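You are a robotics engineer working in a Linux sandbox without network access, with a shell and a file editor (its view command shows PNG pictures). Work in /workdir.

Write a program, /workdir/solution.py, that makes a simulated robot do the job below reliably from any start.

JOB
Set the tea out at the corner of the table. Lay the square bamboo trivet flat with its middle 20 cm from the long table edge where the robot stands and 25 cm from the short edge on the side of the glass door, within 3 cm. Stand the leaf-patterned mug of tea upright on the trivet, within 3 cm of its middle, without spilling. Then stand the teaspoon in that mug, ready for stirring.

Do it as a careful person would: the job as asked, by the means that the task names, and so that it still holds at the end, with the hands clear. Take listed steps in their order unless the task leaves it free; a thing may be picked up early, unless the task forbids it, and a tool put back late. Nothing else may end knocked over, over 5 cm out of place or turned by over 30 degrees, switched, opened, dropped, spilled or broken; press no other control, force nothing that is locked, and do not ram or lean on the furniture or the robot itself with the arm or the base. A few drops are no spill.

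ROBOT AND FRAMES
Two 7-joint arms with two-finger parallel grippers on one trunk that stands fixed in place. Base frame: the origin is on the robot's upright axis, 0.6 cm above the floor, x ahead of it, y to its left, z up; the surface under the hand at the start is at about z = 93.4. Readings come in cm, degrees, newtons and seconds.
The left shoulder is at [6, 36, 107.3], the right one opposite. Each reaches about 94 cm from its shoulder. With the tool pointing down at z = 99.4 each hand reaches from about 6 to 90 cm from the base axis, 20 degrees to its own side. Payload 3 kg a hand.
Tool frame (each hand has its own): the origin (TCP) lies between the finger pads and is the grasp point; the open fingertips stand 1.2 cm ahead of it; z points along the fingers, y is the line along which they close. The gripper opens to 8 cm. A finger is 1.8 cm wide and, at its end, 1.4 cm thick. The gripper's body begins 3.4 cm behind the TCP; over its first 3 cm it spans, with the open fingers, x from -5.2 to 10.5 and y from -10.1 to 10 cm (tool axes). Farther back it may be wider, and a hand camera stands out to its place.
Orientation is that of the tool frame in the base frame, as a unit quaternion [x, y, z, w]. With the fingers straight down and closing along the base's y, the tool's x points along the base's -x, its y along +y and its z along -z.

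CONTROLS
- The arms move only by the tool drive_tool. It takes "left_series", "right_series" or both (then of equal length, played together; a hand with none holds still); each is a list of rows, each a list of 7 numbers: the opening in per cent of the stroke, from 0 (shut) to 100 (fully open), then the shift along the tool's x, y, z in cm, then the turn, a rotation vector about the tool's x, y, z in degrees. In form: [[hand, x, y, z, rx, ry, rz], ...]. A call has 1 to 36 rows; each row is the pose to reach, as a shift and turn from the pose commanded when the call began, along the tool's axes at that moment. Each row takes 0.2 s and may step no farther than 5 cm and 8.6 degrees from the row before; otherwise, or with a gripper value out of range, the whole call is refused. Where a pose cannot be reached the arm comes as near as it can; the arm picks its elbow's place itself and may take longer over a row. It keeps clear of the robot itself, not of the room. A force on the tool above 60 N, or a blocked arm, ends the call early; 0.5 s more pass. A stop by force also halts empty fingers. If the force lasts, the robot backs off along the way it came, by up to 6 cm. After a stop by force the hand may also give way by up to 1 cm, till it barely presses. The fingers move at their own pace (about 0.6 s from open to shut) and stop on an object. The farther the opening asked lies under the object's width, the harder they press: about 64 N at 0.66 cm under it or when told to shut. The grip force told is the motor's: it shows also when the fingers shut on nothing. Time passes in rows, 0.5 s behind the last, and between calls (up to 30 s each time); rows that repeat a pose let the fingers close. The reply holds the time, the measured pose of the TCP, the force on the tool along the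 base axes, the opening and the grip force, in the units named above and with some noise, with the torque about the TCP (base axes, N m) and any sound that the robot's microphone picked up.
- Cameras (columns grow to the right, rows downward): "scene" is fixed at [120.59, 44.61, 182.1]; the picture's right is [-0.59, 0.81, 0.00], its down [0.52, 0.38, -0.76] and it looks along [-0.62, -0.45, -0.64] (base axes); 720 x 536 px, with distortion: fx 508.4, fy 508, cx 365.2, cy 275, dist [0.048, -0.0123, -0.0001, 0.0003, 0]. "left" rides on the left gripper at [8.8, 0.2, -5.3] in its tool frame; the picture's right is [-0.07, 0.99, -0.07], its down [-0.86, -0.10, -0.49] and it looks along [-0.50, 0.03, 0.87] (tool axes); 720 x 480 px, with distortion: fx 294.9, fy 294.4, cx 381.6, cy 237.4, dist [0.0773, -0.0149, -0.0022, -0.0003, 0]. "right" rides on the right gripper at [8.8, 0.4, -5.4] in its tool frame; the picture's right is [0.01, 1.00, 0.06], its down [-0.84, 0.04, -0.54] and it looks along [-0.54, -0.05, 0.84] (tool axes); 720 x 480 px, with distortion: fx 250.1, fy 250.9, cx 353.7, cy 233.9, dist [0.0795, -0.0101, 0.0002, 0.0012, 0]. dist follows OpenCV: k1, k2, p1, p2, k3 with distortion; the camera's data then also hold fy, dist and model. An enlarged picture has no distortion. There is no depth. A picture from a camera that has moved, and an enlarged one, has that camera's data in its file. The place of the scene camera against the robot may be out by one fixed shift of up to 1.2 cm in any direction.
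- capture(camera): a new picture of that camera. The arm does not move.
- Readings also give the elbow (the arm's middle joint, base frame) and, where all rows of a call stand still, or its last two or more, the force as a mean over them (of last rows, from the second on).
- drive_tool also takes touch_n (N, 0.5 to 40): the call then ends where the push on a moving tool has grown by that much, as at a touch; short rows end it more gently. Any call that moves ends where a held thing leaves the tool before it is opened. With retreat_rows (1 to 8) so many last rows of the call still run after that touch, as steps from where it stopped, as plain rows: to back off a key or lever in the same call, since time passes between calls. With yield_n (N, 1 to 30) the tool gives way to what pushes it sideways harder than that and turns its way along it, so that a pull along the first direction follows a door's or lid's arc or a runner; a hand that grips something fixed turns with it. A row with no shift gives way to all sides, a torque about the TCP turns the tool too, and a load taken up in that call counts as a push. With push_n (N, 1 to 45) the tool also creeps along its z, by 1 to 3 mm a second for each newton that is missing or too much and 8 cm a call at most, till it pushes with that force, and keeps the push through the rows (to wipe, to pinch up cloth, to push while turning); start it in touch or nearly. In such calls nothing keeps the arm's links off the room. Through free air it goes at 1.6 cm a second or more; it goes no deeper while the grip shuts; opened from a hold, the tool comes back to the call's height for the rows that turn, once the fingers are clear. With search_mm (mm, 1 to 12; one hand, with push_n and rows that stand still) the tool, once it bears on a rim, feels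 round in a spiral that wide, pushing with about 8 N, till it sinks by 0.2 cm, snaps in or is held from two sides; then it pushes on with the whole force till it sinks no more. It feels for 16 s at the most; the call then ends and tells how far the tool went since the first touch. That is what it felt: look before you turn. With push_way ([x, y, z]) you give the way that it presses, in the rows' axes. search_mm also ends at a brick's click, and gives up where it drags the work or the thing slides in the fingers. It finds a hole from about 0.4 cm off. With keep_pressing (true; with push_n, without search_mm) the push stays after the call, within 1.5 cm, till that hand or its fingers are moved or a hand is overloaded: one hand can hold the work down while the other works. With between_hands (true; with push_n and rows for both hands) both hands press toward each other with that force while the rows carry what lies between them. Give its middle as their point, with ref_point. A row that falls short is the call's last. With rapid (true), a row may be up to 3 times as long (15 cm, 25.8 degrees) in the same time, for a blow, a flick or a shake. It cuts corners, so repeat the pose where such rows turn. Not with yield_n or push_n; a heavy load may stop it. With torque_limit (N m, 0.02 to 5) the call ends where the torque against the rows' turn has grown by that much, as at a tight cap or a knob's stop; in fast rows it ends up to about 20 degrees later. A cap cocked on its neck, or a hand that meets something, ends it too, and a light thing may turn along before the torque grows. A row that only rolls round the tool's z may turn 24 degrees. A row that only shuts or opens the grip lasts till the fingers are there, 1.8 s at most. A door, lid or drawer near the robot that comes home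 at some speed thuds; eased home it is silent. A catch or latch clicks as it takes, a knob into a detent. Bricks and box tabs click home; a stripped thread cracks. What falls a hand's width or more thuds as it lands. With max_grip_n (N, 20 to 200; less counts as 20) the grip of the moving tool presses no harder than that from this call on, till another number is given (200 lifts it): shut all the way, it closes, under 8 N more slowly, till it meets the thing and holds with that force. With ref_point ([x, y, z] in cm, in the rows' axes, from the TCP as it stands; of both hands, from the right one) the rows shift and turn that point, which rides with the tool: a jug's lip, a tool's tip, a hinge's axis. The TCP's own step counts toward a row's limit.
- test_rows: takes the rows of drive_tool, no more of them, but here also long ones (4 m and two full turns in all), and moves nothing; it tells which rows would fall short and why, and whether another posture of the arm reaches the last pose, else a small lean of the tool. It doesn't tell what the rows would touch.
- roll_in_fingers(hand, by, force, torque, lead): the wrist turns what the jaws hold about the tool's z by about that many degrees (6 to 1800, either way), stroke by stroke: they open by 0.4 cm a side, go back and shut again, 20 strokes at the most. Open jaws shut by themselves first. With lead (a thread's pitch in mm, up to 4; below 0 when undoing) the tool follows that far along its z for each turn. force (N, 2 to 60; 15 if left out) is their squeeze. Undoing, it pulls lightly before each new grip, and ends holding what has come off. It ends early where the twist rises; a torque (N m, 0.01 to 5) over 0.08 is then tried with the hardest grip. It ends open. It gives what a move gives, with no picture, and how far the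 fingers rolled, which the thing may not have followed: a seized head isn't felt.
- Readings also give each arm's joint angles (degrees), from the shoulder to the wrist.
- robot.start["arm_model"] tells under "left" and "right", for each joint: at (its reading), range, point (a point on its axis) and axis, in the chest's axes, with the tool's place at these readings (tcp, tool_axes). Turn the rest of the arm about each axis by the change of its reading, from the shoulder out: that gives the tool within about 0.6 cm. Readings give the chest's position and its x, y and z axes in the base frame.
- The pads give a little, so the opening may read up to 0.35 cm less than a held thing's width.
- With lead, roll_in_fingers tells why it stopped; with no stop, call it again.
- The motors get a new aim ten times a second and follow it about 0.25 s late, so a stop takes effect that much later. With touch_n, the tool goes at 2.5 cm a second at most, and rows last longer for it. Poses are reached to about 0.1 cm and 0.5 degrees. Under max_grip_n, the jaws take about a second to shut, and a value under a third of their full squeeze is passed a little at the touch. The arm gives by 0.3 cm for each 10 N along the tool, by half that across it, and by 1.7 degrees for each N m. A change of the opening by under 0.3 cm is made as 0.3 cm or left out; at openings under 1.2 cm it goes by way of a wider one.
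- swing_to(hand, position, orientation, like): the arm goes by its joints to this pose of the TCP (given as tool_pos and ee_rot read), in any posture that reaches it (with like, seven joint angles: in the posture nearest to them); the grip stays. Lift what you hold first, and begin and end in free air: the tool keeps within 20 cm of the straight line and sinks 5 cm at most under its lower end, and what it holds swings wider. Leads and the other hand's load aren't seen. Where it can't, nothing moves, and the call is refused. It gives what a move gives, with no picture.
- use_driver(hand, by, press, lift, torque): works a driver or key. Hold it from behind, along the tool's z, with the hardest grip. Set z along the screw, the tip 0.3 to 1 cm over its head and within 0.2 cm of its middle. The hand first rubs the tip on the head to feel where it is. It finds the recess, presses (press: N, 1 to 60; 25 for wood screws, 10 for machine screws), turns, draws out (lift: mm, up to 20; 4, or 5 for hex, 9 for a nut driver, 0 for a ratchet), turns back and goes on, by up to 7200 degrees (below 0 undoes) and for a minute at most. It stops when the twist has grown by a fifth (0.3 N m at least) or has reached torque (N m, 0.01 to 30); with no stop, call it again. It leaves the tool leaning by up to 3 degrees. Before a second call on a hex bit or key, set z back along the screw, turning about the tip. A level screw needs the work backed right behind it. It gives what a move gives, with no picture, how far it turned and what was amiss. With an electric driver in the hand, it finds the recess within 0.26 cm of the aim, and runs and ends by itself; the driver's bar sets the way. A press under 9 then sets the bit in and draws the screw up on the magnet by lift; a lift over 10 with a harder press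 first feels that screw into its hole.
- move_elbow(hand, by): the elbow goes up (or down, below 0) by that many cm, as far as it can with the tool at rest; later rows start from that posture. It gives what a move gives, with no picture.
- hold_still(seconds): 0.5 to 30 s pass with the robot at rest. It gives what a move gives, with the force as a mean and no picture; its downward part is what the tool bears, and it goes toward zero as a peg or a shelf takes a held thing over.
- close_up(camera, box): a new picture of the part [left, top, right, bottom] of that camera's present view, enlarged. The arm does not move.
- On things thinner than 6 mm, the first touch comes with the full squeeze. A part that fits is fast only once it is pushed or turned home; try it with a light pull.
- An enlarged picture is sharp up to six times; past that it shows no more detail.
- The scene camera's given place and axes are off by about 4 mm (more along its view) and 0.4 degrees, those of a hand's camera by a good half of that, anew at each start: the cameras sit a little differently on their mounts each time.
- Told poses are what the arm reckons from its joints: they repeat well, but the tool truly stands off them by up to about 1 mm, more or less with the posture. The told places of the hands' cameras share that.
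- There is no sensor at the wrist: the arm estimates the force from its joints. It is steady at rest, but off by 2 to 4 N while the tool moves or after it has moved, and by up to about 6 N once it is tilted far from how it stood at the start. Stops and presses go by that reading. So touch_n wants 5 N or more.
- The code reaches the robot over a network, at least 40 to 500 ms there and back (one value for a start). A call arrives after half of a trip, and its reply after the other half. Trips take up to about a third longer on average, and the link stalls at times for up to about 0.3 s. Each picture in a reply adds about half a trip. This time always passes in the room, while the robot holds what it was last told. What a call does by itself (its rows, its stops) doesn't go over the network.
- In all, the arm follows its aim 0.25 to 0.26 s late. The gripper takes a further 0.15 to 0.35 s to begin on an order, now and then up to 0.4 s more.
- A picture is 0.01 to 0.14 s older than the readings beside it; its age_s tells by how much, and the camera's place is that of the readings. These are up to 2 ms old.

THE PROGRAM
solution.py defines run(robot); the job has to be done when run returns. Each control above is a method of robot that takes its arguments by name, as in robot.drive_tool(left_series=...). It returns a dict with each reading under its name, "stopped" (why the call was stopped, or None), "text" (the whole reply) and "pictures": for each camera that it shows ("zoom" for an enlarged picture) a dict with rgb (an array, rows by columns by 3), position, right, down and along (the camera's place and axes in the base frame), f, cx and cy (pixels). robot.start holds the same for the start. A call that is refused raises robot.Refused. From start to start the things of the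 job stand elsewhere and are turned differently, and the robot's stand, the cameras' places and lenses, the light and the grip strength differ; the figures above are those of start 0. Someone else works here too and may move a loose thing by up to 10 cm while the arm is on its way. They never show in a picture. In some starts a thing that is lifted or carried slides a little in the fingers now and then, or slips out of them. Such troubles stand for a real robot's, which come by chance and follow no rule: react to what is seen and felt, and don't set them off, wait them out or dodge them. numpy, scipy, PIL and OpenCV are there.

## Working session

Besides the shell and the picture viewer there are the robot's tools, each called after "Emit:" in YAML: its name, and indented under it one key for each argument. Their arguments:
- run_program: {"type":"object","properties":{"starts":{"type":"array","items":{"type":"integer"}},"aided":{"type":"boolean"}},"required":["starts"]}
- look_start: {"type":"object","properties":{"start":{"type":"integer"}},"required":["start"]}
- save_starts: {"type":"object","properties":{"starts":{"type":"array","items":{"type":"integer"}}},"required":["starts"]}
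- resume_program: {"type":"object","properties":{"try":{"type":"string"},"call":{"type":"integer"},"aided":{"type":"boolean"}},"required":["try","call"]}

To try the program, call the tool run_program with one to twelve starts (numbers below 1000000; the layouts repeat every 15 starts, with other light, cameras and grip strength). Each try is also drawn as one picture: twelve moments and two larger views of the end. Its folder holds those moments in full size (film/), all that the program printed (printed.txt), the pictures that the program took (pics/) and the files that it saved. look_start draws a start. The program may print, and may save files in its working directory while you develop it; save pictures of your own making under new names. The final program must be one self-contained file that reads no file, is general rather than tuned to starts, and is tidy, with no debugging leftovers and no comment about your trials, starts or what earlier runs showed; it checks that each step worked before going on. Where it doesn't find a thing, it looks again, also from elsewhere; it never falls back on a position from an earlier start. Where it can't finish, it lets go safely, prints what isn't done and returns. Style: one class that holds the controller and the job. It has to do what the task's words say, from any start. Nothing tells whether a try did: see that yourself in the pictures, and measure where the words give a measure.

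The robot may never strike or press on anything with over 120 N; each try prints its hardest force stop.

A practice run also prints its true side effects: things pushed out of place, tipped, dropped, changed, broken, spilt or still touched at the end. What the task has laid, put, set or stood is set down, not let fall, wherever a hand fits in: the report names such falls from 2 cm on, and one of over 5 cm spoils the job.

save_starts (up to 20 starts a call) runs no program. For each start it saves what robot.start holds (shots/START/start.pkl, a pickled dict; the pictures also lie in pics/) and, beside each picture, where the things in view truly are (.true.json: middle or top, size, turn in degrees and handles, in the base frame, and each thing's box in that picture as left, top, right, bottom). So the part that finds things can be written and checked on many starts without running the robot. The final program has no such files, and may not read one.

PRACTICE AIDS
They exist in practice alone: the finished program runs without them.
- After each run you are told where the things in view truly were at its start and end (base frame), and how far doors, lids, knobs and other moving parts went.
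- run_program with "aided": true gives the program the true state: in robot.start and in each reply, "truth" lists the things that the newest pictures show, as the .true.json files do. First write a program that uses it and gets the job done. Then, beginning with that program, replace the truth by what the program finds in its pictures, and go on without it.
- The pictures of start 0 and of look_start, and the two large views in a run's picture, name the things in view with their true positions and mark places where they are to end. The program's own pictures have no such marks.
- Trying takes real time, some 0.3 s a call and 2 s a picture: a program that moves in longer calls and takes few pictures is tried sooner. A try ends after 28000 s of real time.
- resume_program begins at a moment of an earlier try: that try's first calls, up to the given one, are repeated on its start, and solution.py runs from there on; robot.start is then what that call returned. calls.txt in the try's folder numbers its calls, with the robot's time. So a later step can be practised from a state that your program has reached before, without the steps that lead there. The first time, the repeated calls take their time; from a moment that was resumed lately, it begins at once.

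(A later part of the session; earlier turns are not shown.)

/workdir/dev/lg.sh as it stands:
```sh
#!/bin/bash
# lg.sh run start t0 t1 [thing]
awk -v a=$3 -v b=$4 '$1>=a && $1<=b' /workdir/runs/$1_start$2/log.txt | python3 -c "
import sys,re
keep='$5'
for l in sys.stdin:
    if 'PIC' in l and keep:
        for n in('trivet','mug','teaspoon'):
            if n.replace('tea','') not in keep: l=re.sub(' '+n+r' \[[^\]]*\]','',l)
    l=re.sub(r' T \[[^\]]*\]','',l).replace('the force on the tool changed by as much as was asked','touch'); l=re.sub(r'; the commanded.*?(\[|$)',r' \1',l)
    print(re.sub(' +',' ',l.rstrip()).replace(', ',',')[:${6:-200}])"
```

```bash
cd /workdir; cat src/d_job.py
```

```text
class TeaSetter:
    """Drives the two arms and does the job."""

    def __init__(self, robot):
        self.robot = robot
        self.state = robot.start
        self.aim = {hand: self.measured(hand) for hand in HANDS}
        self.opening = dict.fromkeys(HANDS, STROKE)
        self.table = ROUGH_TABLE_HEIGHT
        self.corner = None  # x, y, bearing of the short edge
        self.trivet = None  # x, y, angle
        self.mug = None  # x, y, height of the foot, scale, bearing of the handle
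        self.spoon = None  # x, y, bearing of the bowl
        self.clutter = np.empty((0, 2))
        self.pinches = []  # hand, hold and the spoon's place at each attempt to pick it up

    # Moving

    def measured(self, hand):
        heading, pitch, roll = Rotation.from_quat(self.state[f"{hand}_ee_rot"]).as_euler("ZYX", degrees=True)
        place = np.array(self.state[f"{hand}_tool_pos"], float)
        return tool_pose(hand, place, place[2], heading, -pitch) + [0, 0, 0, 0, 0, wrap(roll - 180)]

    def gap(self, hand):
        return self.state[f"{hand}_finger_gap"]

    def holds(self, hand):
        return self.opening[hand] == 0 and self.gap(hand) > 0.03

    def series(self, hand, poses):
        """Poses as the rows of a call."""
        back = attitude(self.aim[hand]).inv()
        rows, turn = [], np.zeros(3)
        for pose in poses:
            short = (back * attitude(pose)).as_rotvec(degrees=True)
            long = short - 360 * unit(short)
            turn = short if np.linalg.norm(short - turn) <= np.linalg.norm(long - turn) else long
            shift = back.apply(pose[:3] - self.aim[hand][:3])
            rows.append([100 * self.opening[hand] / STROKE, *shift.tolist(), *turn.tolist()])
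        return {f"{hand}_series": rows}

    def drive(self, hand, poses, **options):
        """One call; true unless it was stopped or fell short."""
        self.state = self.robot.drive_tool(**self.series(hand, poses), **options)
        error = self.measured(hand) - poses[-1]
        error[3] = wrap(error[3])
        miss = max(np.abs(error[:3]).max(), np.abs(error[3:]).max() / 3.5)
        self.aim[hand] = poses[-1] + error * (1.0 if self.state["stopped"] or miss > 0.35 else 0.4)
        return not self.state["stopped"] and miss < 1.5

    def move(self, hand, *poses, speed=22.0, turn_speed=36.0, **options):
        """Go through poses in straight lines; true if the hand got to the last."""
        for call in timed(np.array([self.aim[hand], *poses]), speed, turn_speed):
            lead_in = subdivide([self.aim[hand], call[0]], 4.0, 7.0)[1:-1]
            if not self.drive(hand, np.r_[lead_in, call], **options):
                return False
        return True

    def set_fingers(self, hand, opening):
        self.opening[hand] = opening
        self.drive(hand, [self.aim[hand]] * 3)

    def let_go(self, hand):
        self.set_fingers(hand, 2.6)
        self.move(hand, drawn_in(hand, raised(self.aim[hand], 6)), speed=8.0)

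    def feel(self, hand, pose):
        """Go gently toward a pose; true if the hand was stopped twice at the same place on the way."""
        stop = np.full(3, np.inf)
        for _ in range(5):
            if self.move(hand, pose, speed=1.8, touch_n=TOUCH_FORCE):
                return False
            if np.linalg.norm(self.aim[hand][:3] - stop) < 0.2:
                break
            stop = self.aim[hand][:3]
        return True

    def aloft(self, hand, pose):
        return drawn_in(hand, raised(pose, max(0, self.table + TRAVEL_HEIGHT - pose[2])))

    def arch(self, hand, pose):
        """The way to a pose over everything on the table."""
        high = subdivide([self.aloft(hand, self.aim[hand]), self.aloft(hand, pose)], 20.0, 25.0)
        return [*(drawn_in(hand, step) for step in high), pose]

    def fly(self, hand, pose):
        """Go to a pose over everything on the table; true if the hand got there."""
        return any(self.move(hand, *self.arch(hand, pose)) for _ in range(2))

    def park(self, hand):
        pose = own_side(hand, PARKED)
        if np.abs(self.aim[hand] - pose).max() < 2 or self.fly(hand, pose):
            return
        if self.aim[hand][2] < self.table + TRAVEL_HEIGHT - 2:
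            raise RuntimeError(f"the {hand} hand cannot get clear of the table")
        self.state = self.robot.swing_to(hand=hand, position=pose[:3].tolist(),
                                         orientation=attitude(pose).as_quat().tolist(),
                                         like=list(self.robot.start[f"{hand}_joint angles"]))
        self.aim[hand] = self.measured(hand)

    def travel(self, hand, pose, opening):
        """Bring an empty hand to a pose or near it, with the other one out of the way; true if it got there."""
        pose = drawn_in(hand, pose)
        self.park(other(hand))
        self.opening[hand] = opening
        if self.fly(hand, pose):
            return True
        self.park(hand)
        return self.fly(hand, pose)

    def spares_mug(self, hand, poses, margin=1.5):
        surface = mug_surface(self.mug)
        return all(arm_gap(hand, pose, surface) > margin for pose in poses)

    def can_stoop(self, hand, pose, spare=0.0):
        """Whether a hand can come down to a pose beside the mug."""
        top = self.aloft(hand, pose)
        return (in_reach(hand, pose, spare) and in_reach(hand, top)
                and self.spares_mug(hand, np.linspace(pose, top, 5)[:3], 1.5 + spare / 2))

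    def can_follow(self, hand, poses):
        """Ask the robot whether the hand can go to the first pose and on through the others."""
        self.park(other(hand))
        poses = np.asarray(poses)[np.unique(np.linspace(0, len(poses) - 1, 14).round().astype(int))]
        path = subdivide([self.aim[hand], *self.arch(hand, poses[0]), *poses[1:]], 100.0, 75.0)[1:]
        try:
            return "fall short" not in self.robot.test_rows(**self.series(hand, path))["text"]
        except self.robot.Refused:
            return False

    # Looking

    def picture(self, camera):
        picture = self.robot.capture(camera=camera)["pictures"][camera]
        if camera not in HANDS:
            return prepared(picture)
        return prepared(picture, self.measured(camera), self.gap(camera))

    def inland(self, points):
        """How far points lie inside the table's two edges."""
        return turned(points[..., :2] - self.corner[:2], -self.corner[2]).min(-1)

    def on_table(self, points):
        """Which points are on the table and about within reach."""
        away = np.minimum(*(distance(points, SHOULDER[hand]) for hand in HANDS))
        return (self.inland(points) > 0.5) & (away < 102)

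    def off_trivet(self, points):
        """How far points lie outside the trivet."""
        local = turned(np.asarray(points)[..., :2] - self.trivet[:2], -self.trivet[2])
        return np.linalg.norm(np.maximum(np.abs(local) - TRIVET_SIDE / 2, 0), axis=-1)

    def goal(self):
        return self.corner[:2] + turned([FROM_LONG_EDGE, FROM_SHORT_EDGE], self.corner[2])

    def without(self, picture, *things, margin=1.2):
        """The picture with some of the job's things covered."""
        solids = []
        if "trivet" in things:
            outline = trivet_outline(self.trivet[2]) * (1 + margin / 6)
            solids.append(at_height(outline + self.trivet[:2], self.table))
        if "inlay" in things:
            solids.append(at_height(circle(TRIVET_INLAY + margin) + self.trivet[:2], self.table + TRIVET_HEIGHT))
        if "mug" in things and self.mug is not None:
            solids += [mug_hull(self.mug, margin), handle_hull(self.mug, margin)]
        if "spoon" in things:
            solids.append(at_height(spoon_outline(self.spoon, margin), self.table))
        return covered(picture, solids)

    def spot_corner(self, pictures):
        """Each spot method notes its best sighting and tells whether there was one."""
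        found = [(find_corner(picture, self.table, (50, 0)), picture) for picture in pictures]
        found = [(distance(corner, picture["position"]), corner) for corner, picture in found
                 if corner is not None]
        if found:
            self.corner = min(found, key=lambda item: item[0])[1]
        return bool(found)

    def spot_trivet(self, pictures, near=WORK_MIDDLE, reach=WORK_RADIUS):
        pictures = [self.without(picture, "mug", margin=0.3) for picture in pictures]
        score, trivet = find_trivet(pictures, self.table, near, reach, self.on_table)
        if score > SURE["trivet"]:
            self.trivet = trivet
        return score > SURE["trivet"]

    def spot_mug(self, pictures, near=WORK_MIDDLE, reach=WORK_RADIUS):
        foot = self.table + TRIVET_HEIGHT * (reach < WORK_RADIUS and self.off_trivet(near) < MUG_RADIUS / 2)
        score, (x, y, scale) = find_mug(pictures, foot, near, reach, self.on_table)
        if score > SURE["mug"]:
            self.mug = np.array([x, y, foot, scale, 0.0])
            self.mug[4] = find_handle(pictures, self.mug)
        return score > SURE["mug"]

    def spot_spoon(self, pictures, near=WORK_MIDDLE, reach=WORK_RADIUS):
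        for part, margin in (("trivet", 1.2), ("inlay", 0.4)):
            views = [self.without(picture, part, "mug", margin=margin) for picture in pictures]
            score, spoon = find_spoon(views, self.table, near, reach, self.on_table)
            if score > SURE["spoon"]:
                self.spoon = spoon
                return True
        return False

    def overview(self, poses):
        """Pictures by both hands' cameras from each of some high poses."""
        pictures = []
        for hand in sorted(HANDS, key=lambda hand: own_side(hand, self.aim[hand])[1]):
            self.opening[hand] = STROKE
            for pose in poses:
                self.fly(hand, own_side(hand, pose))
                pictures.append(self.picture(hand))
        return pictures

    def survey(self):
        """Find the table and all that is on it, from further viewpoints if need be."""
        pictures = []
        for poses in OVERVIEWS:
            pictures += self.overview(poses)
            if all(spot(pictures) for spot in (self.spot_corner, self.spot_trivet, self.spot_mug, self.spot_spoon)):
                break
        else:
            raise RuntimeError("the table's corner, the trivet, the mug and the spoon were not all found")
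        bare = [self.without(picture, "trivet", "mug", "spoon") for picture in pictures]
        self.clutter = find_clutter(bare, self.table, WORK_MIDDLE, self.on_table)
        self.touch_table()
        self.spot_corner(pictures)

    def touch_table(self):
        """Take the table's height with the fingertips at a bare place."""
        places = level_grid(self.goal(), 20, 2.0).reshape(-1, 2)
        room = np.min([self.inland(places), clearance(places, self.clutter) + 6, distance(places, self.mug) - 14,
                       distance(places, self.trivet) - 8, distance(places, self.spoon) - 4], axis=0)
        for place in places[np.argsort(-room)[:40]]:
            hand = nearest_hands(place)[0]
            pose = tool_pose(hand, place, self.table + FINGERTIP, 180, 0)
            if (self.can_stoop(hand, pose, 2.0) and self.travel(hand, raised(pose, 4), 1.0)
                    and self.feel(hand, raised(pose, -4))):
                self.table = self.aim[hand][2] - FINGERTIP
                return
        raise RuntimeError("the table's top was not felt")

    def close_views(self, thing):
        """Pictures of a thing's place from close by, first by the nearer hand and then by the other."""
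        height, span = CLOSE_VIEW[thing]
        target = at_height(getattr(self, thing), self.table + height)
        for hand in nearest_hands(target):
            pose = view_pose(hand, target, span, self.table + TRAVEL_HEIGHT)
            if pose is not None and self.travel(hand, pose, STROKE):
                yield self.picture(hand)

    def inspect(self, thing):
        """Look at a thing from close by; if it is not there, search the table for it."""
        spot = getattr(self, f"spot_{thing}")
        searches = iter(OVERVIEWS)
        for _ in range(6):
            expected = getattr(self, thing)
            if any(spot([picture], expected, 14) for picture in self.close_views(thing)):
                if distance(getattr(self, thing), expected) < 4:
                    return
            elif not any(spot(self.overview(poses) + [self.picture("scene")]) for poses in searches):
                break
        raise RuntimeError(f"the {thing} was not found")

    def still_there(self, thing, hand):
        """A look from where the hand is; true if the thing has kept its place."""
        before = getattr(self, thing)
        seen = getattr(self, f"spot_{thing}")([self.picture(hand)], before, 12)
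        return seen and distance(getattr(self, thing), before) < 1.5

    def at_hand(self, hand, find, place, height):
        """Whether a thing at the fingers, of which only a part shows, fits best at its expected place."""
        return distance(find([self.picture(hand)], height, place, 10, self.on_table)[1], place) < 2.0

    # The trivet

    def trivet_route(self, spoon_cost):
        """The trivet's way round the mug and other things, and round the spoon if that is worth its cost."""
        def cost_at(points):
            def lacking(obstacle, margin):
                return np.maximum(TRIVET_SIDE / 2 + margin - clearance(points, obstacle, self.trivet[2]), 0)

            return (1 + np.maximum(10 - self.inland(points), 0) ** 3 + 2 * lacking(self.clutter, 1.5) ** 2
                    + 5 * lacking(mug_surface(self.mug), 5.0) ** 2
                    + spoon_cost * np.minimum(lacking(spoon_outline(self.spoon), 3.5), 1))

        return cheapest_route(self.trivet[:2], self.goal(), cost_at)

    def sweeps(self, route, obstacle):
        """Whether the trivet would close in on an obstacle and touch it, or nearly."""
        return closes_in(clearance(route, obstacle, self.trivet[2]) - TRIVET_SIDE / 2)

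    def plan_slide(self, route):
        """The hand and the poses that take the trivet farthest along its route."""
        options = []
        for hand in nearest_hands(route[len(route) // 2]):
            for pitch, swing in [(6, 0), (6, 45), (6, -45), (6, 90), (6, -90), (-6, 0), (25, 0), (-15, 0)]:
                heading = bearing(SHOULDER[hand][:2] - route[0]) + swing
                first = tool_pose(hand, route[0], self.table + TRIVET_HEIGHT + tip_drop(pitch), heading, pitch)
                poses = list(takewhile(lambda pose: self.can_stoop(hand, pose, 1.0),
                                       (np.r_[place, first[2:]] for place in route)))
                if len(poses) >= min(len(route), 5):
                    options.append((len(poses) * (1 if abs(pitch) < 10 else 0.5), hand, poses))
        for _, hand, poses in sorted(options, key=lambda option: -option[0]):
            if self.can_follow(hand, poses):
< truncated lines 304-404 >
...heading = bearing(SHOULDER[hand][:2] - self.mug[:2]) + swing
            if abs(wrap(heading + 90 * side - self.mug[4])) < 50:
                continue
            grip = self.rim_grip(hand, heading, side, pitch)
            if not (in_reach(hand, grip, 0.5) and self.spares_mug(hand, [grip], 0.8)):
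                continue
            poses = raised(self.carrying(grip, route, turn), 1)
            poses = [grip, *poses[::4], poses[-1], self.aloft(hand, poses[-1])]
            if all(in_reach(hand, pose) for pose in poses) and self.can_follow(hand, poses):
                return hand, (heading, side, pitch), turn
        return None

    def bear_mug(self, hand, grip, route, turn):
        """Take the pinched mug along a route, leg by leg and just clear; stop if it slides in the fingers."""
        standing, poses = self.picture(hand), self.carrying(grip, route, turn)
        crossing = ndimage.binary_dilation(self.off_trivet(route) < MUG_RADIUS + 0.5)
        cuts = np.flatnonzero(np.diff(np.where(crossing, -1, np.arange(len(route)) // 18))) + 1
        sag = 0.2
        for leg in np.split(np.arange(len(route)), cuts):
            level = poses[0, 2] + CARRY_HEIGHT + TRIVET_HEIGHT * crossing[leg[0]]
            for _ in range(5):
                self.move(hand, raised(self.aim[hand], level + sag - self.aim[hand][2]), speed=3.0)
                sunk = find_sag(standing, self.picture(hand), self.mug, grip[:3])
                if not self.holds(hand) or sunk is None or sunk[0] > 0.45 or sunk[1] > 2.0:
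                    return
                sag = max(sag, sunk[1])
                if self.measured(hand)[2] > level + sag - 0.2:
                    break
            if not self.move(hand, *raised(poses[leg], level + sag - poses[0, 2]), speed=7.0, turn_speed=20.0):
                return

    def carry_mug(self, target):
        """Take the mug by its rim toward a place, as far as one grip allows, and set it down."""
        route = self.mug_route(target)
        stops = [stop for stop in range(len(route) - 1, 5, -8) if self.off_trivet(route[stop]) > MUG_RADIUS + 2]
        for stop in [len(route) - 1, *stops]:
            plan = self.plan_carry(route[:stop + 1])
            if plan is not None:
                break
        else:
            raise RuntimeError("no hand can get at the mug")
        hand, hold, turn = plan
        if not (self.travel(hand, raised(self.rim_grip(hand, *hold), 11), 3.0) and self.still_there("mug", hand)):
            return
        grip = self.rim_grip(hand, *hold)
        self.move(hand, raised(grip, RIM_DEPTH + 2))
        if not self.feel(hand, grip):
            self.set_fingers(hand, 0.0)
            if self.holds(hand) and self.gap(hand) < 0.85:
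                self.bear_mug(hand, grip, self.mug_route(route[stop]), turn)
                now = self.aim[hand]
                self.mug[:2] = now[:2] + turned(self.mug[:2] - grip[:2], now[3] - grip[3])
                if self.holds(hand):
                    self.feel(hand, raised(now, grip[2] - now[2] - TRIVET_HEIGHT - 0.5))
        self.let_go(hand)

    def shift_mug(self, lane):
        """Stand the mug on the table, clear of a lane."""
        self.inspect("mug")
        places = level_grid(self.mug, 36, 2.0).reshape(-1, 2)
        away = np.minimum(*(distance(places, SHOULDER[hand]) for hand in HANDS))
        free = ((self.inland(places) > 8) & (away > 35) & (away < 72) & (clearance(places, self.clutter) > 7)
                & (clearance(places, lane) > TRIVET_RADIUS + 10) & (distance(places, self.spoon) > 14)
                & (self.off_trivet(places) > MUG_RADIUS + 3))
        if not free.any():
            raise RuntimeError("there is no room to stand the mug aside")
        self.carry_mug(min(places[free], key=lambda place: distance(place, self.mug)))
        self.inspect("mug")

    def stand_mug(self):
        """Get the mug onto the trivet; a trivet that has been pushed off its place is first put right."""
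        for _ in range(12):
            self.inspect("mug")
            if self.off_trivet(self.mug) < MUG_RADIUS + 1:
                self.inspect("trivet")
            if distance(self.trivet, self.goal()) > 2.0:
                self.lay_trivet()
            elif distance(self.mug, self.trivet) < 1.8:
                return
            elif distance(self.spoon, self.trivet) < 20:
                self.shift_spoon(self.trivet[None, :2])
            else:
                self.carry_mug(self.trivet[:2])
        raise RuntimeError("the mug did not get onto the trivet")

    # The spoon

    def spoon_grip(self, hand, spoon, along, twist, pitch):
        """The pose that pinches a lying spoon's handle by its edges, with the fingertips on the table.

        The place along the spoon, the twist against it and the pitch make up a hold.
        """
        place = spoon[:2] + along * direction(spoon[2])
        return tool_pose(hand, place, self.table - 0.1 + tip_drop(pitch), spoon[2] + twist, pitch)

    def spoon_at_trivet(self):
        return self.off_trivet(spoon_outline(self.spoon)).min() < 2.5

    def worth_trying(self, hand, hold):
        """Whether a hand can come down to a hold that has not yet failed twice where the spoon lies."""
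        failures = sum(tried == (hand, hold) and distance(spoon, self.spoon) < 1.0 for tried, spoon in self.pinches)
        return failures < 2 and self.can_stoop(hand, self.spoon_grip(hand, self.spoon, *hold))

    def pick_spoon(self, hand, hold):
        """Pinch the spoon and lift it a little; gives the pose of the pinch, or None."""
        self.pinches.append(((hand, hold), self.spoon.copy()))
        angle, opening = self.spoon[2], 3.4 + 3.3 * abs(direction(hold[1])[1])
        if not (self.travel(hand, raised(self.spoon_grip(hand, self.spoon, *hold), 9), opening)
                and self.still_there("spoon", hand) and abs(wrap(self.spoon[2] - angle)) < 12):
            return None
        grip = self.spoon_grip(hand, self.spoon, *hold)
        self.move(hand, raised(grip, 2))
        self.feel(hand, grip)
        if self.aim[hand][2] < grip[2] + 0.5 + TRIVET_HEIGHT * self.spoon_at_trivet():
            self.set_fingers(hand, 0.0)
            grip = self.aim[hand]
            if self.holds(hand) and self.gap(hand) < 1.4 and self.move(hand, raised(grip, SPOON_LIFT), speed=5.0):
                return grip
        self.let_go(hand)
        return None

    def handy(self, hand, spoon):
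        """Whether a hand could take a spoon that lay so by its end and raise it, with reach to spare."""
        grip = self.spoon_grip(hand, spoon, *END_HOLD)
        return self.can_stoop(hand, grip, 6.0) and all(in_reach(hand, pose, 5.0) for pose in self.dipping(grip, 0)[:-3])

    def plan_shift(self, lane):
        """A hand, its hold and a free place from which the spoon can later be taken by its end."""
        goal = self.goal()
        places = level_grid(WORK_MIDDLE, WORK_RADIUS, 3.0).reshape(-1, 2)
        places = places[(self.inland(places) > 13) & (clearance(places, self.clutter) > SPOON_HALF + 2)
                        & (clearance(places, lane) > TRIVET_RADIUS + SPOON_HALF + 4)
                        & (clearance(places, np.linspace(self.mug[:2], goal)) > 13) & (distance(places, goal) > 24)]
        spoons = [np.array([*place, self.spoon[2] + turn]) for place in places for turn in range(-180, 180, 20)]
        spoons.sort(key=lambda spoon: distance(spoon, self.spoon) + abs(spoon[2] - self.spoon[2]) / 10)
        spoons = list(islice((spoon for spoon in spoons if any(self.handy(hand, spoon) for hand in HANDS)), 300))
        holds = product((-2.0, 0.0, -4.5), (0, 25, -25, 50, -50, 180, 155, 205, 130, 230), (0, 15, -14, 25, 35))
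        best = 0.0 if self.spoon_at_trivet() else -2.0
        for hold in sorted(holds, key=lambda h: abs(h[0] - best) * 5 + abs(wrap(2 * h[1])) + abs(h[2])):
            for hand in nearest_hands(self.spoon):
                grip = self.spoon_grip(hand, self.spoon, *hold)
                if not self.worth_trying(hand, hold):
                    continue
                straight = (hold[0], 180 * round(hold[1] / 180), hold[2])
                drops = ((spoon, self.spoon_grip(hand, spoon, *straight)) for spoon in spoons)
                for spoon, drop in islice((item for item in drops if self.can_stoop(hand, item[1], 2.0)), 3):
                    if self.can_follow(hand, [grip]) and self.can_follow(hand, [drop]):
                        return hand, hold, spoon, drop
        return None

    def get_at_spoon(self, lane):
        """A plan for shifting the spoon; if the mug stands in the way of every hold, it is first stood aside."""
        for _ in range(5):
            self.inspect("spoon")
            plan = self.plan_shift(lane)
            if plan is not None:
                return plan
            access = np.linspace(self.spoon[:2], SHOULDER[nearest_hands(self.spoon)[0]][:2])
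            if clearance(self.mug, access) > 19:
                break
            self.shift_mug(access)
        raise RuntimeError("no hand can get at the spoon")

    def shift_spoon(self, lane):
        """Lay the spoon clear of a lane, turned so that a hand can take it by its end."""
        hand, hold, spoon, drop = self.get_at_spoon(lane)
        grip = self.pick_spoon(hand, hold)
        if grip is not None:
            way = [drawn_in(hand, raised(pose, SPOON_LIFT)) for pose in subdivide([grip, drop], 2.0, 10.0)]
            outlines = [pose[:2] + turned(spoon_outline(spoon, 0.5) - drop[:2], pose[3] - drop[3]) for pose in way]
            gaps = clearance(np.array(outlines), mug_surface(self.mug)).min(1)
            if self.spares_mug(hand, way) and not closes_in(gaps):
                self.move(hand, *way, speed=15.0)
            if self.holds(hand) and np.abs(self.aim[hand] - way[-1]).max() > 2:
                self.move(hand, *self.arch(hand, way[-1]), speed=15.0)
            self.spoon = spoon + [*(self.aim[hand] - drop)[:2], 0]
            if self.holds(hand):
                self.feel(hand, raised(self.aim[hand], drop[2] - self.aim[hand][2]))
            self.let_go(hand)
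        self.inspect("spoon")

    def dipping(self, grip, turn):
        """Poses that raise a spoon on its tip, lift it over the mug's rim and lower it to the mug's floor."""
        held = np.array([SPOON_HALF - SPOON_GRIP, 0.9 - tip_drop(SPOON_GRIP_PITCH)])
        tip, heading = grip[:2] + held[0] * direction(grip[3]), grip[3] + turn

        def pose(place, z, share=1.0):
            angle = grip[3] + share * turn
            ahead, up = turned(held, -share * SPOON_STEEPNESS)
            return np.array([*(place - ahead * direction(angle)), z - up, angle,
                             SPOON_GRIP_PITCH - share * SPOON_STEEPNESS, 0.0])

        over = self.mug[2] + MUG_HEIGHT * self.mug[3] + 2.0
        return ([pose(tip, self.table + 2.4 + 1.5 * share, share) for share in np.linspace(0, 1, 7)]
                + [pose(tip, over + 1)]
                + [pose(self.mug[:2] + off * direction(heading), z)
                   for off, z in [(0.4, over), (0.8, self.mug[2] + 6), (1.5, self.mug[2] + MUG_FLOOR)]])

    def plan_dip(self):
        """A hand that can take the spoon by its end as it lies, and its turn on the way to the mug, or None."""
        for hand in nearest_hands(self.spoon):
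            grip = self.spoon_grip(hand, self.spoon, *END_HOLD)
            if not (self.worth_trying(hand, END_HOLD) and self.can_follow(hand, [grip])):
                continue
            for turn in sorted(range(-180, 180, 15), key=abs):
                poses = self.dipping(grip, turn)
                if (all(in_reach(hand, pose) for pose in poses) and in_reach(hand, poses[-3], 3.0)
                        and self.spares_mug(hand, poses, 1.2) and self.can_follow(hand, [grip, *poses])):
                    return hand, turn
        return None

    def dip_spoon(self, hand, turn):
        """Take the spoon to the mug and stand it in, or lay it back if it would miss; true if it may be in."""
        grip = self.pick_spoon(hand, END_HOLD)
        if grip is None:
            return False
        *way, inside, down = self.dipping(grip, turn)
        if (find_held_spoon(self.picture(hand), self.spoon, self.table + SPOON_LIFT) > SURE["held spoon"]
                and self.move(hand, *way, speed=12.0, turn_speed=25.0) and not self.feel(hand, inside)
                and self.at_hand(hand, find_mug, self.mug, self.mug[2])):
            self.feel(hand, down)
        elif self.holds(hand):
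            passed = np.linalg.norm((way - self.aim[hand]) * [1, 1, 1, 0.2, 0.2, 0], axis=1).argmin()
            if self.move(hand, *way[passed::-1], speed=12.0, turn_speed=25.0):
                self.feel(hand, grip)
        self.spoon[:2] = self.aim[hand][:2]
        self.let_go(hand)
        return distance(self.spoon, self.mug) < 12

    def spoon_stands(self):
        self.inspect("mug")
        return any(find_standing_spoon(view, self.mug) > SURE["standing spoon"] for view in self.close_views("mug"))

    def stand_spoon(self):
        for _ in range(20):
            if distance(self.mug, self.trivet) > 2.5:
                self.stand_mug()
            self.inspect("spoon")
            plan = None if self.spoon_at_trivet() else self.plan_dip()
            if plan is None:
                self.shift_spoon(self.trivet[None, :2])
            elif self.dip_spoon(*plan) and self.spoon_stands():
                return
        raise RuntimeError("the spoon did not get into the mug")

    # The whole job

    def check_places(self):
        self.inspect("trivet")
        if distance(self.trivet, self.goal()) > 3 or distance(self.mug, self.trivet) > 3:
            raise RuntimeError("the trivet or the mug has left its place")

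    def withdraw(self):
        """Set down whatever is still held and take the hands away."""
        for hand in sorted(HANDS, key=lambda hand: self.aim[hand][2]):
            if self.holds(hand):
                self.feel(hand, raised(self.aim[hand], self.table - self.aim[hand][2]))
                self.let_go(hand)
            self.opening[hand] = STROKE
            self.park(hand)

    def attempt(self, steps):
        """Do steps in their order; if one fails, say what is left undone."""
        for number, step in enumerate(steps.values()):
            try:
                step()
            except (RuntimeError, self.robot.Refused) as trouble:
                print(f"Not done: {', '.join(list(steps)[number:])} ({trouble}).")
                return

    def run(self):
        self.attempt({"finding the things": self.survey,
                      "laying the trivet": self.lay_trivet,
                      "standing the mug on it": self.stand_mug,
                      "standing the spoon in the mug": self.stand_spoon,
                      "confirming that all is in place": self.check_places})
        self.attempt({"taking the hands away": self.withdraw})


def run(robot):
    TeaSetter(robot).run()
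```

```bash
cd /workdir; sed -n 300,410p src/d_job.py
```

```text
                if len(poses) >= min(len(route), 5):
                    options.append((len(poses) * (1 if abs(pitch) < 10 else 0.5), hand, poses))
        for _, hand, poses in sorted(options, key=lambda option: -option[0]):
            if self.can_follow(hand, poses):
                return hand, np.array(poses)
        raise RuntimeError("no hand can get at the trivet")

    def slide_trivet(self, route):
        """Press on the trivet with open fingers and draw it along while it follows; true if they got onto it."""
        hand, poses = self.plan_slide(route)
        if not (self.travel(hand, raised(poses[0], 14), STROKE) and self.still_there("trivet", hand)):
            return False
        self.move(hand, raised(poses[0], 2))
        on_it = (self.feel(hand, raised(poses[0], -0.6)) and abs(self.aim[hand][2] - poses[0, 2]) < 0.5
                 and self.at_hand(hand, find_trivet, self.trivet, self.table))
        if on_it:
            poses[:, 2] = self.aim[hand][2]
            press = {"push_n": SLIDE_FORCE, "push_way": attitude(poses[0]).inv().apply([0, 0, -1]).tolist()}
            for leg in np.array_split(poses, len(poses) // 18 + 1):
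                begin = self.aim[hand]
                arrived = self.drive(hand, [begin] * 3, **press) and self.move(hand, *leg, speed=8.0, **press)
                self.trivet[:2] += (self.aim[hand] - begin)[:2]
                if not (arrived and self.at_hand(hand, find_trivet, self.trivet, self.table)):
                    break
        self.move(hand, raised(self.aim[hand], 4), speed=8.0)
        return on_it

    def plan_push(self, target):
        """A hand and the poses between which its fingertips push a side or corner of the trivet, or None."""
        eighths = round((bearing(target - self.trivet[:2]) - self.trivet[2]) / 45)
        facing = self.trivet[2] + 45 * eighths
        contact = TRIVET_SIDE / np.sqrt(2) - STROKE / 2 if eighths % 2 else TRIVET_SIDE / 2
        ends = np.array([self.trivet[:2] - 1.5 * direction(facing), self.trivet[:2], target])
        ends -= (contact + FINGER_WIDTH / 2) * direction(facing)
        fingers = ends[0] + turned([(0, STROKE / 2 + 0.7), (0, -STROKE / 2 - 0.7)], facing)
        if clearance(fingers, np.r_[self.clutter, spoon_outline(self.spoon, 1.0)]).min() < 2.0:
            return None
        for pitch, hand, heading in product((0, 15, -15), nearest_hands(ends[0]), (facing, facing + 180)):
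            first = tool_pose(hand, ends[0], self.table + 0.2 + tip_drop(pitch), heading, pitch)
            poses = [np.r_[place, first[2:]] for place in ends]
            if all(self.can_stoop(hand, pose, 1.0) for pose in subdivide(poses, 2.0)) and self.can_follow(hand, poses):
                return hand, poses
        return None

    def push_trivet(self, route):
        """Push the trivet from behind along the first straight part of its route; true if a hand got behind it."""
        target = straight_on(route[:20])
        plan = self.plan_push(target)
        if plan is None:
            return False
        hand, (behind, touching, end) = plan
        ready = self.travel(hand, raised(behind, 2.5), STROKE) and not self.feel(hand, behind)
        if ready:
            self.move(hand, touching, end, speed=5.0)
            self.trivet[:2] += (self.aim[hand] - touching)[:2]
            self.move(hand, self.aim[hand] + (behind - touching) / 2, speed=5.0)
        self.move(hand, raised(self.aim[hand], 4), speed=8.0)
        return ready

    def lay_trivet(self):
        """Draw the trivet to its place; what is left of the way, as when the fingers slip on it, it is pushed."""
        drawn = False
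        for _ in range(24):
            self.inspect("trivet")
            if distance(self.trivet, self.goal()) < 1.1:
                return
            route = self.trivet_route(spoon_cost=1.0)
            if self.sweeps(route, mug_surface(self.mug)):
                self.shift_mug(route)
            elif self.sweeps(route, spoon_outline(self.spoon)):
                self.shift_spoon(self.trivet_route(spoon_cost=0.0))
            elif not (drawn and self.push_trivet(route)):
                drawn |= self.slide_trivet(route)
        raise RuntimeError("the trivet did not get to its place")

    # The mug

    def rim_grip(self, hand, heading, side, pitch):
        """The pose that pinches the mug's wall at the left or right of a heading."""
        scale = self.mug[3]
        place = self.mug[:2] + (MUG_RADIUS - MUG_WALL / 2) * scale * direction(heading + 90 * side)
        z = self.mug[2] + MUG_HEIGHT * scale - RIM_DEPTH + tip_drop(pitch)
        return tool_pose(hand, place, z, heading, pitch)

    def mug_route(self, target):
        def cost_at(points):
            return (1 + 0.2 * np.maximum(12 - self.inland(points), 0) ** 2
                    + np.maximum(MUG_RADIUS + 4 - clearance(points, spoon_outline(self.spoon)), 0) ** 2
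                    + 0.2 * np.maximum(MUG_RADIUS + 2 - clearance(points, self.clutter), 0) ** 2)

        return cheapest_route(self.mug[:2], target, cost_at)

    def carrying(self, grip, route, turn):
        """Poses that would take the mug along a route at the table's level, while it turns evenly."""
        height = grip[2] - self.mug[2] + self.table
        angles = np.linspace(0, turn, len(route))
        return np.array([[*(place + turned(grip[:2] - self.mug[:2], angle)), height, grip[3] + angle, *grip[4:]]
                         for place, angle in zip(route, angles)])

    def plan_carry(self, route):
        """The plainest grip on the rim, and the turn on the way, with which a hand gets through, or None."""
        options = product(nearest_hands(route[len(route) // 2]), range(-90, 91, 15), (1, -1),
                          (0, -10, -20, -30, -40, 15), (0, 30, -30, 60, -60, 90, -90))
        for hand, swing, side, pitch, turn in sorted(options, key=lambda o: abs(o[1]) + 6 * abs(o[3]) + abs(o[4])):
            heading = bearing(SHOULDER[hand][:2] - self.mug[:2]) + swing
            if abs(wrap(heading + 90 * side - self.mug[4])) < 50:
                continue
            grip = self.rim_grip(hand, heading, side, pitch)
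            if not (in_reach(hand, grip, 0.5) and self.spares_mug(hand, [grip], 0.8)):
                continue
            poses = raised(self.carrying(grip, route, turn), 1)
```

```bash
cd /workdir; ls runs | tail -12; ls runs/028_211* ; sed -n 60,70p runs/028_211*/calls.txt | cut -c1-900; dev/lg.sh 028 211 126 140 trivet; cat dev/onlytrivet.py; cat dev/meas.py
```

```text
026_start208
026_start210
026_start211
027_start206
027_start208
027_start211
028_start203
028_start204
028_start206
028_start208
028_start209
028_start211
 126.2 #66 drive l [58.43,11.4,100.02] F [-0.8,1.0,-0.8] gap 8.0 0.1 ['stops so far: 1,the hardest at 60 N']
 127.8 #67 drive l [62.16,4.54,120.02] F [-0.4,-0.2,0.4] gap 8.0 0.0 ['stops so far: 1,the hardest at 60 N']
 130.2 #68 PIC15 left close_views trivet [63.9,3.4,94.9,35.0,0.0,94.5,95.3]
 130.2 find_trivet -> (0.94,[63.62 3.51 35. ])
 130.2 plan_push ([65.67 0.61]) -> (left,([ 57.71 11.95 95.92 125. 0. 0. ],[ 58.57 10.72 95.92 125. 0. 0. ],[ 60.62 7.82 95.92 125. 0. 0. ]))
 130.2 #70 drive l [57.72,11.97,98.37] F [0.5,0.6,1.5] gap 8.0 0.0 ['stops so far: 1,the hardest at 60 N']
 133.0 #71 drive l [57.73,11.93,95.95] F [-0.1,0.2,0.9] gap 8.0 0.0 ['touch_n'] ['stops so far: 1,the hardest at 60 N']
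 135.4 feel (left,[ 57.71 11.95 95.92 125. 0. 0. ]) -> False
 135.4 #72 drive l [60.66,7.73,95.91] F [1.2,0.6,1.7] gap 8.0 0.1 ['stops so far: 1,the hardest at 60 N']
 137.6 #73 drive l [60.26,8.37,96.0] F [1.3,-0.4,1.1] gap 8.0 0.0 ['stops so far: 1,the hardest at 60 N']
 138.7 #74 drive l [60.18,8.46,99.97] F [0.1,-0.1,-0.2] gap 8.0 0.1 ['stops so far: 1,the hardest at 60 N']

TeaSetter.stand_mug=TeaSetter.stand_spoon=TeaSetter.check_places=lambda self:None
import numpy as np,sys
d=lambda a:np.array([np.cos(np.radians(a)),np.sin(np.radians(a))])
for l in sys.stdin:
    s,tx,ty,cx,cy,cz,ca,mx,my,mz,ma,sx,sy,sz=map(float,l.split())
    g=np.array([cx,cy])+6*d(ca+90)-5*d(ca+180); m=np.array([mx,my])+1.72*d(ma); t=np.array([tx,ty])
    print(int(s),'trivet-goal %.1f mug-trivet %.1f mug z %.1f spoon-mug %.1f spoon z %.1f'%(np.linalg.norm(t-g),np.linalg.norm(m-t),mz-cz,np.linalg.norm(m-[sx,sy]),sz-cz))ls: cannot access 'runs/028_211*': No such file or directory
sed: can't read runs/028_211*/calls.txt: No such file or directory
```

```bash
cd /workdir; cat src/a_geom.py src/c_plan.py
```

```text
"""Set the tea out: trivet to the table's corner, mug on the trivet, spoon in the mug.

Lengths are in cm and angles in degrees, in the robot's base frame. A pose of a tool is
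[x, y, z, heading, pitch, roll]: the heading is the bearing of the tool's x axis (the camera's
side), and a positive pitch swings the fingers from straight down toward that heading.
"""
from itertools import islice, product, takewhile

import cv2
import numpy as np
from scipy import linalg, ndimage, optimize, sparse
from scipy.sparse.csgraph import dijkstra
from scipy.spatial import cKDTree
from scipy.spatial.transform import Rotation

HANDS = ("left", "right")
FROM_LONG_EDGE, FROM_SHORT_EDGE = 20.0, 25.0
ROUGH_TABLE_HEIGHT = 93.4

# Shapes of the things. The spoon's outline is (place along it, half width), handle first.
TRIVET_SIDE, TRIVET_RADIUS, TRIVET_INLAY, TRIVET_HEIGHT = 15.8, 10.7, 5.0, 0.8
MUG_RADIUS, MUG_WALL, MUG_HEIGHT, MUG_FLOOR, TEA_DEPTH = 4.0, 0.35, 10.0, 0.6, 2.4
MUG_HANDLE = np.array([(4.4, 8.25), (4.8, 8.5), (5.2, 8.6), (5.7, 8.55), (6.15, 8.35), (6.5, 8.0),
                       (6.75, 7.5), (6.85, 6.5), (6.6, 5.3), (6.2, 4.5), (5.65, 3.7), (4.6, 2.4)])
SPOON_OUTLINE = np.array([(-7.0, 0.15), (-6.6, 0.45), (-5.0, 0.5), (-2.0, 0.33), (1.0, 0.2),
                          (2.0, 0.25), (2.5, 0.8), (3.2, 1.3), (4.2, 1.45), (5.4, 1.25),
                          (6.4, 0.8), (7.0, 0.2)])
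SPOON_HALF, SPOON_HEIGHT = 7.0, 1.4

# The gripper in its tool frame, as boxes of (x, y, z) ranges: palm, sensor, camera, wrist.
STROKE, FINGERTIP, FINGER_WIDTH = 8.0, 1.2, 1.8
GRIPPER_BOXES = np.array([[(-2.0, 2.0), (-10.2, 10.2), (-10.0, -3.4)],
                          [(-2.2, 3.4), (-10.2, 10.2), (-10.0, -5.8)],
                          [(-5.2, -2.0), (-2.0, 2.0), (-10.0, -3.4)],
                          [(6.5, 11.3), (-2.0, 2.0), (-9.0, -3.2)],
                          [(-7.5, 7.5), (-7.5, 7.5), (-32.0, -9.0)]])

# The arms: shoulders, sizes of the links, and the heading, against the way that the arm
# points, at which the last joint is in the middle of its range.
SHOULDER = {"left": np.array([6.0, 36.0, 107.3]), "right": np.array([6.0, -36.0, 107.3])}
UPPER_ARM, FOREARM, ARM_RADIUS, WRIST_OFFSET, TOOL_LENGTH = 32.7, 39.3, 7.0, 8.8, 20.7
MIDDLE_HEADING = {"left": 135.0, "right": 225.0}
CAMERA_MOUNT = np.array([8.8, 0.0, -5.3])

# Poses of the left hand, mirrored for the right: out of the way, and for looking over the table.
PARKED = (36, 48, 128, 180, 10, 0)
OVERVIEWS = [[(56, 25, 131, 180, -3, 0), (40, 28, 137, 180, 20, 0)],
             [(60, 42, 129, 180, -8, 0), (38, 46, 138, 180, 22, 0)],
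             [(62, 16, 127, 180, -5, 0), (42, 16, 134, 180, 25, 0)]]

ROW_TIME = 0.2
TRAVEL_HEIGHT = 20.0
TOUCH_FORCE, SLIDE_FORCE = 7.0, 14.0
RIM_DEPTH = 1.9  # the fingertips stay above the tea
CARRY_HEIGHT = 0.5  # a mug that slips must not fall far enough to splash
SPOON_GRIP, SPOON_GRIP_PITCH, SPOON_LIFT, SPOON_STEEPNESS = -4.9, 35.0, 1.5, 73.0
END_HOLD = (SPOON_GRIP, 0, SPOON_GRIP_PITCH)
WORK_MIDDLE, WORK_RADIUS = (55, 0), 65

# The least score that counts as a sighting, and the height and distance of what a close view aims at.
SURE = {"trivet": 0.6, "mug": 0.6, "spoon": 0.48, "held spoon": 0.42, "standing spoon": 0.62}
CLOSE_VIEW = {"trivet": (TRIVET_HEIGHT, 32), "mug": (MUG_HEIGHT, 22), "spoon": (0, 27)}


# Geometry

def direction(angle):
    """Level unit vector of a bearing."""
    return np.stack([np.cos(np.radians(angle)), np.sin(np.radians(angle))], -1)


def bearing(vector):
    return np.degrees(np.arctan2(vector[1], vector[0]))


def wrap(angle, about=0.0):
    return (angle - about + 180) % 360 - 180 + about


def distance(a, b):
    """Level distance between points."""
    return np.linalg.norm(np.asarray(a)[..., :2] - np.asarray(b)[..., :2], axis=-1)


def turned(points, angle):
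    """Level points turned about the origin."""
    return np.asarray(points) @ np.array([direction(angle), direction(angle + 90)])


def at_height(points, z):
    """Level points raised to a height."""
    points = np.asarray(points, float)[..., :2]
    return np.concatenate([points, np.broadcast_to(z, points.shape[:-1])[..., None]], -1)


def circle(radius, count=48):
    return radius * direction(np.arange(count) * 360 / count)


def attitude(pose):
    return Rotation.from_euler("ZYX", [pose[3], -pose[4], 180 + pose[5]], degrees=True)


def unit(vectors):
    return vectors / np.maximum(np.linalg.norm(vectors, axis=-1, keepdims=True), 1e-9)


def level_grid(middle, half, cell):
    """Points of a level grid; x grows with the rows and y with the columns."""
    steps = np.arange(-round(half / cell), round(half / cell) + 1) * cell
    return np.stack(np.meshgrid(middle[0] + steps, middle[1] + steps, indexing="ij"), -1)


# Pictures

def project(picture, points):
    """Pixels of points; those behind or far beside the camera land outside the picture."""
    axes = np.array([picture["right"], picture["down"], picture["along"]])
    local = (points - picture["position"]) @ axes.T
    x, y = (local[..., i] / np.maximum(local[..., 2], 1e-2) for i in (0, 1))
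    k1, k2, p1, p2, k3 = picture.get("dist", np.zeros(5))
    r2 = np.minimum(x * x + y * y, 4.0)
    gain = 1 + r2 * (k1 + r2 * (k2 + r2 * k3))
    near = r2 < 4.0
    u = x * gain + near * (2 * p1 * x * y + p2 * (r2 + 2 * x * x))
    v = y * gain + near * (2 * p2 * x * y + p1 * (r2 + 2 * y * y))
    pixels = np.stack([picture["cx"] + picture["f"] * u,
                       picture["cy"] + picture.get("fy", picture["f"]) * v], -1)
    return np.clip(pixels, -9999, 9999).astype(np.float32)


def covered(picture, solids):
    """The picture with the pixels of some convex solids marked as not to be used."""
    usable = picture["usable"].copy()
    for corners in solids:
        if ((corners - picture["position"]) @ picture["along"]).max() > 0:
            cv2.fillConvexPoly(usable, cv2.convexHull(project(picture, corners).astype(np.int32)), 0)
    return {**picture, "usable": usable}


def sample(picture, points):
    """Log colours of the picture at a 2-D array of points, and where these can be used."""
    pixels = project(picture, points)
    colours = cv2.remap(picture["log"], pixels, None, cv2.INTER_LINEAR, borderMode=cv2.BORDER_REPLICATE)
    return colours, cv2.remap(picture["usable"], pixels, None, cv2.INTER_NEAREST) > 0


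def prepared(picture, pose=None, gap=STROKE):
    """The picture with log colours added and, for a hand's camera, its gripper covered."""
    rgb = np.asarray(picture["rgb"], np.float32)
    picture = {**picture, "log": np.log(rgb + 10), "usable": np.ones(rgb.shape[:2], np.uint8)}
    if pose is None:
        return picture
    boxes = [[(-2.2, 2.2), (-10.2, 10.2), (-6.0, -3.2)]]
    for side in (-1, 1):
        boxes.append([(-1.25, 1.25), side * (gap / 2 + np.array([-0.3, 1.8])), (-1.1, 1.45)])
        boxes.append([(-1.35, 1.35), side * (gap / 2 + np.array([-0.2, 3.0])), (-4.0, -0.7)])
    corners = [np.stack(np.meshgrid(*box), -1).reshape(-1, 3) for box in boxes]
    return covered(picture, [attitude(pose).apply(box) + pose[:3] for box in corners])


def warmth(colours):
    """How far log colours lean toward orange."""
    return colours[..., 0] - colours[..., 2]


# Planning

def handle_hull(mug, margin=0.0):
    curve = handle_curve(mug, mug[4])
    return np.concatenate([curve + offset for offset in (0.4 + margin) * np.r_[np.eye(3), -np.eye(3)]])


def mug_surface(mug):
    """Points all over a mug."""
    ring = circle(MUG_RADIUS * mug[3], 24) + mug[:2]
    wall = [at_height(ring, mug[2] + z) for z in np.linspace(0, MUG_HEIGHT * mug[3], 8)]
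    return np.concatenate([*wall, handle_hull(mug)])


def spoon_outline(spoon, margin=0.0):
    side = SPOON_OUTLINE * [1 + margin / SPOON_HALF, 1] + [0, margin]
    return turned(np.r_[side, side[::-1] * [1, -1]], spoon[2]) + spoon[:2]


def clearance(points, obstacle, square=None):
    """Level distances of points from an obstacle; with an angle, in the measure of a square so turned."""
    if square is None:
        return cKDTree(obstacle[:, :2]).query(points[..., :2])[0]
    return cKDTree(turned(obstacle[:, :2], -square)).query(turned(points, -square), p=np.inf)[0]


def closes_in(gaps):
    """Whether the gaps along a way shrink to a touch, or nearly."""
    return gaps.min() < min(1.5, max(gaps[0] - 0.2, 0))


def tool_pose(hand, place, z, heading, pitch):
    """A pose with its heading taken on the turn that the hand's last joint has."""
    middle = MIDDLE_HEADING[hand] + bearing(place[:2] - SHOULDER[hand][:2])
    return np.array([place[0], place[1], z, wrap(heading, middle), pitch, 0.0])


def other(hand):
    return HANDS[1 - HANDS.index(hand)]


def own_side(hand, pose):
    return np.array(pose, float) * [1, np.sign(SHOULDER[hand][1]), 1, 1, 1, 1]


def raised(pose, by):
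    return pose + [0, 0, by, 0, 0, 0]


def wrist_place(hand, pose):
    fingers = attitude(pose).apply([0, 0, 1])
    flange = pose[:3] - TOOL_LENGTH * fingers
    return flange + WRIST_OFFSET * unit(np.cross(fingers, np.cross(SHOULDER[hand] - flange, fingers)))


def in_reach(hand, pose, spare=0.0):
    """Whether the arm is neither stretched, folded up nor twisted to its stop at this pose."""
    arm = wrist_place(hand, pose) - SHOULDER[hand]
    twist = abs(pose[3] - MIDDLE_HEADING[hand] - bearing(arm))
    return 23 + spare < np.linalg.norm(arm) < 70 - spare and twist < 150 - 4 * spare and arm[0] > 6 + spare


def drawn_in(hand, pose):
    """The pose, brought nearer to the shoulder if the arm would be stretched."""
    arm = wrist_place(hand, pose) - SHOULDER[hand]
    return pose - [*unit(arm[:2]) * 1.1 * max(np.linalg.norm(arm) - 69, 0), 0, 0, 0, 0]


def arm_gap(hand, pose, points):
    """Distance of the gripper's body and of the forearm, with the elbow half raised, from some points."""
    local = attitude(pose).inv().apply(points - pose[:3])[:, None]
    outside = np.maximum(GRIPPER_BOXES[..., 0] - local, local - GRIPPER_BOXES[..., 1])
    wrist = wrist_place(hand, pose)
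    span = np.linalg.norm(SHOULDER[hand] - wrist)
    along = np.clip((span ** 2 + FOREARM ** 2 - UPPER_ARM ** 2) / (2 * span * FOREARM), -1, 1)
    forearm = unit(along * unit(SHOULDER[hand] - wrist) + [0, 0, np.sqrt(1 - along ** 2) / 2])
    nearest = wrist + np.clip((points - wrist) @ forearm, 0, FOREARM)[:, None] * forearm
    return min(np.linalg.norm(np.maximum(outside, 0), axis=-1).min(),
               np.linalg.norm(points - nearest, axis=-1).min() - ARM_RADIUS)


def tip_drop(pitch):
    """How far the lowest corner of a fingertip lies under the tool's origin."""
    return np.abs(direction(pitch)) @ [FINGERTIP, FINGER_WIDTH / 2]


def nearest_hands(place):
    return sorted(HANDS, key=lambda hand: distance(place, SHOULDER[hand]))


def view_pose(hand, target, span, lowest):
    """A pose from which the hand's camera sees a point as steeply as the arm allows, or None."""
    sight = CAMERA_MOUNT + span * np.array([-0.34, 0.0, 0.94])
    for pitch in (20, 30, 10, 40, 0, -10, -20, -30, -40):
        pose = tool_pose(hand, target, target[2], bearing(SHOULDER[hand] - target), pitch)
        pose[:3] -= attitude(pose).apply(sight)
        pose[2] = max(pose[2], lowest)
        if in_reach(hand, pose, 1.0):
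            return pose
    return None


def interpolate(marks, path, places):
    return np.stack([np.interp(places, marks, column) for column in np.asarray(path).T], -1)


def subdivide(path, shift, turn=np.inf):
    """A path of points or poses with its steps cut down to these sizes."""
    result = [path[0]]
    for a, b in zip(path, path[1:]):
        steps = max(np.linalg.norm((b - a)[:3]) / shift, np.linalg.norm((b - a)[3:]) / turn)
        result += list(np.linspace(a, b, int(np.ceil(steps)) + 1)[1:])
    return np.array(result)


def timed(path, speed, turn_speed):
    """The poses, row by row, of the calls that follow a path; each call starts and ends gently."""
    steps = np.diff(path, axis=0)
    rows = np.maximum(np.linalg.norm(steps[:, :3], axis=1) / speed,
                      np.linalg.norm(steps[:, 3:], axis=1) / turn_speed) / ROW_TIME
    marks = np.r_[0, np.cumsum(rows + 1e-6)]
    cuts = np.linspace(0, marks[-1], int(marks[-1] / 22) + 2)
    for begin, end in zip(cuts, cuts[1:]):
        count = np.arange(int(end - begin) + 3) + 1
        pace = np.minimum(np.minimum(count, count[::-1]) / 3, 1)
        yield interpolate(marks, path, begin + (end - begin) * np.cumsum(pace) / pace.sum())


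def straight_on(route):
    """The farthest point of a route that can be gone to in a straight line without leaving the route."""
    return next(route[end] for end in reversed(range(len(route)))
                if clearance(route[:end + 1], np.linspace(route[0], route[end])).max() < 0.8)


def cheapest_route(start, goal, cost_at):
    """Level points, at most 1 cm apart, of the way with the least summed cost."""
    grid = level_grid((start + goal) / 2, distance(start, goal) / 2 + 25, 1.0)
    cost, size = cost_at(grid).ravel(), len(grid)
    index = np.arange(size * size).reshape(size, size)[2:-2, 2:-2].ravel()
    moves = [(0, 1), (1, 0), (1, 1), (1, -1), (1, 2), (2, 1), (1, -2), (2, -1)]
    ends = [index + i * size + j for i, j in moves]
    weights = [np.hypot(*move) * (cost[index] + cost[end]) for move, end in zip(moves, ends)]
    graph = sparse.csr_matrix((np.ravel(weights), (np.tile(index, len(moves)), np.ravel(ends))),
                              shape=(size * size, size * size))
    first, last = distance(grid, start).argmin(), distance(grid, goal).argmin()
    following = dijkstra(graph, directed=False, indices=last, return_predecessors=True)[1]
    cells = [first]
    while following[cells[-1]] >= 0:
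        cells.append(following[cells[-1]])
    route = np.vstack([start, grid.reshape(-1, 2)[cells[1:-1]], goal]).astype(np.float32)
    return subdivide(cv2.approxPolyDP(route, 0.7, False)[:, 0].astype(float), 1.0)
```

```bash
cd /workdir; ls runs/028_start211 runs/028_start211/pics runs/028_start211/film; sed -n 62,68p runs/028_start211/calls.txt | cut -c1-900; grep -n "STOP" runs/028_start211/printed.txt | cut -c1-900; grep -l "passed its limit" runs/*/printed.txt
```

```text
runs/028_start211:
arm.pkl
calls.txt
film
film.png
log.txt
pics
pics.pkl
printed.txt
solution.py

runs/028_start211/film:
00_0s.png
01_30s.png
02_46s.png
03_59s.png
04_70s.png
05_88s.png
06_100s.png
07_121s.png
08_135s.png
09_153s.png
10_184s.png
11_194s.png

runs/028_start211/pics:
000_left.json
000_left.png
000_right.json
000_right.png
000_scene.json
000_scene.png
002_left.json
002_left.png
004_left.json
004_left.png
007_right.json
007_right.png
009_right.json
009_right.png
019_left.json
019_left.png
022_left.json
022_left.png
027_left.json
027_left.png
038_left.json
038_left.png
041_left.json
041_left.png
043_left.json
043_left.png
045_left.json
045_left.png
050_left.json
050_left.png
064_left.json
064_left.png
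066_left.json
066_left.png
076_left.json
076_left.png
086_left.json
086_left.png
096_left.json
096_left.png
107_right.json
107_right.png
116_right.json
116_right.png
125_right.json
125_right.png
127_scene.json
127_scene.png
62 120.6 s drive_tool
63 123.0 s drive_tool
64 125.1 s drive_tool
65 126.2 s drive_tool
66 127.8 s drive_tool
67 130.2 s drive_tool
68 130.2 s capture
runs/014_start32/printed.txt
runs/015_start32/printed.txt
```

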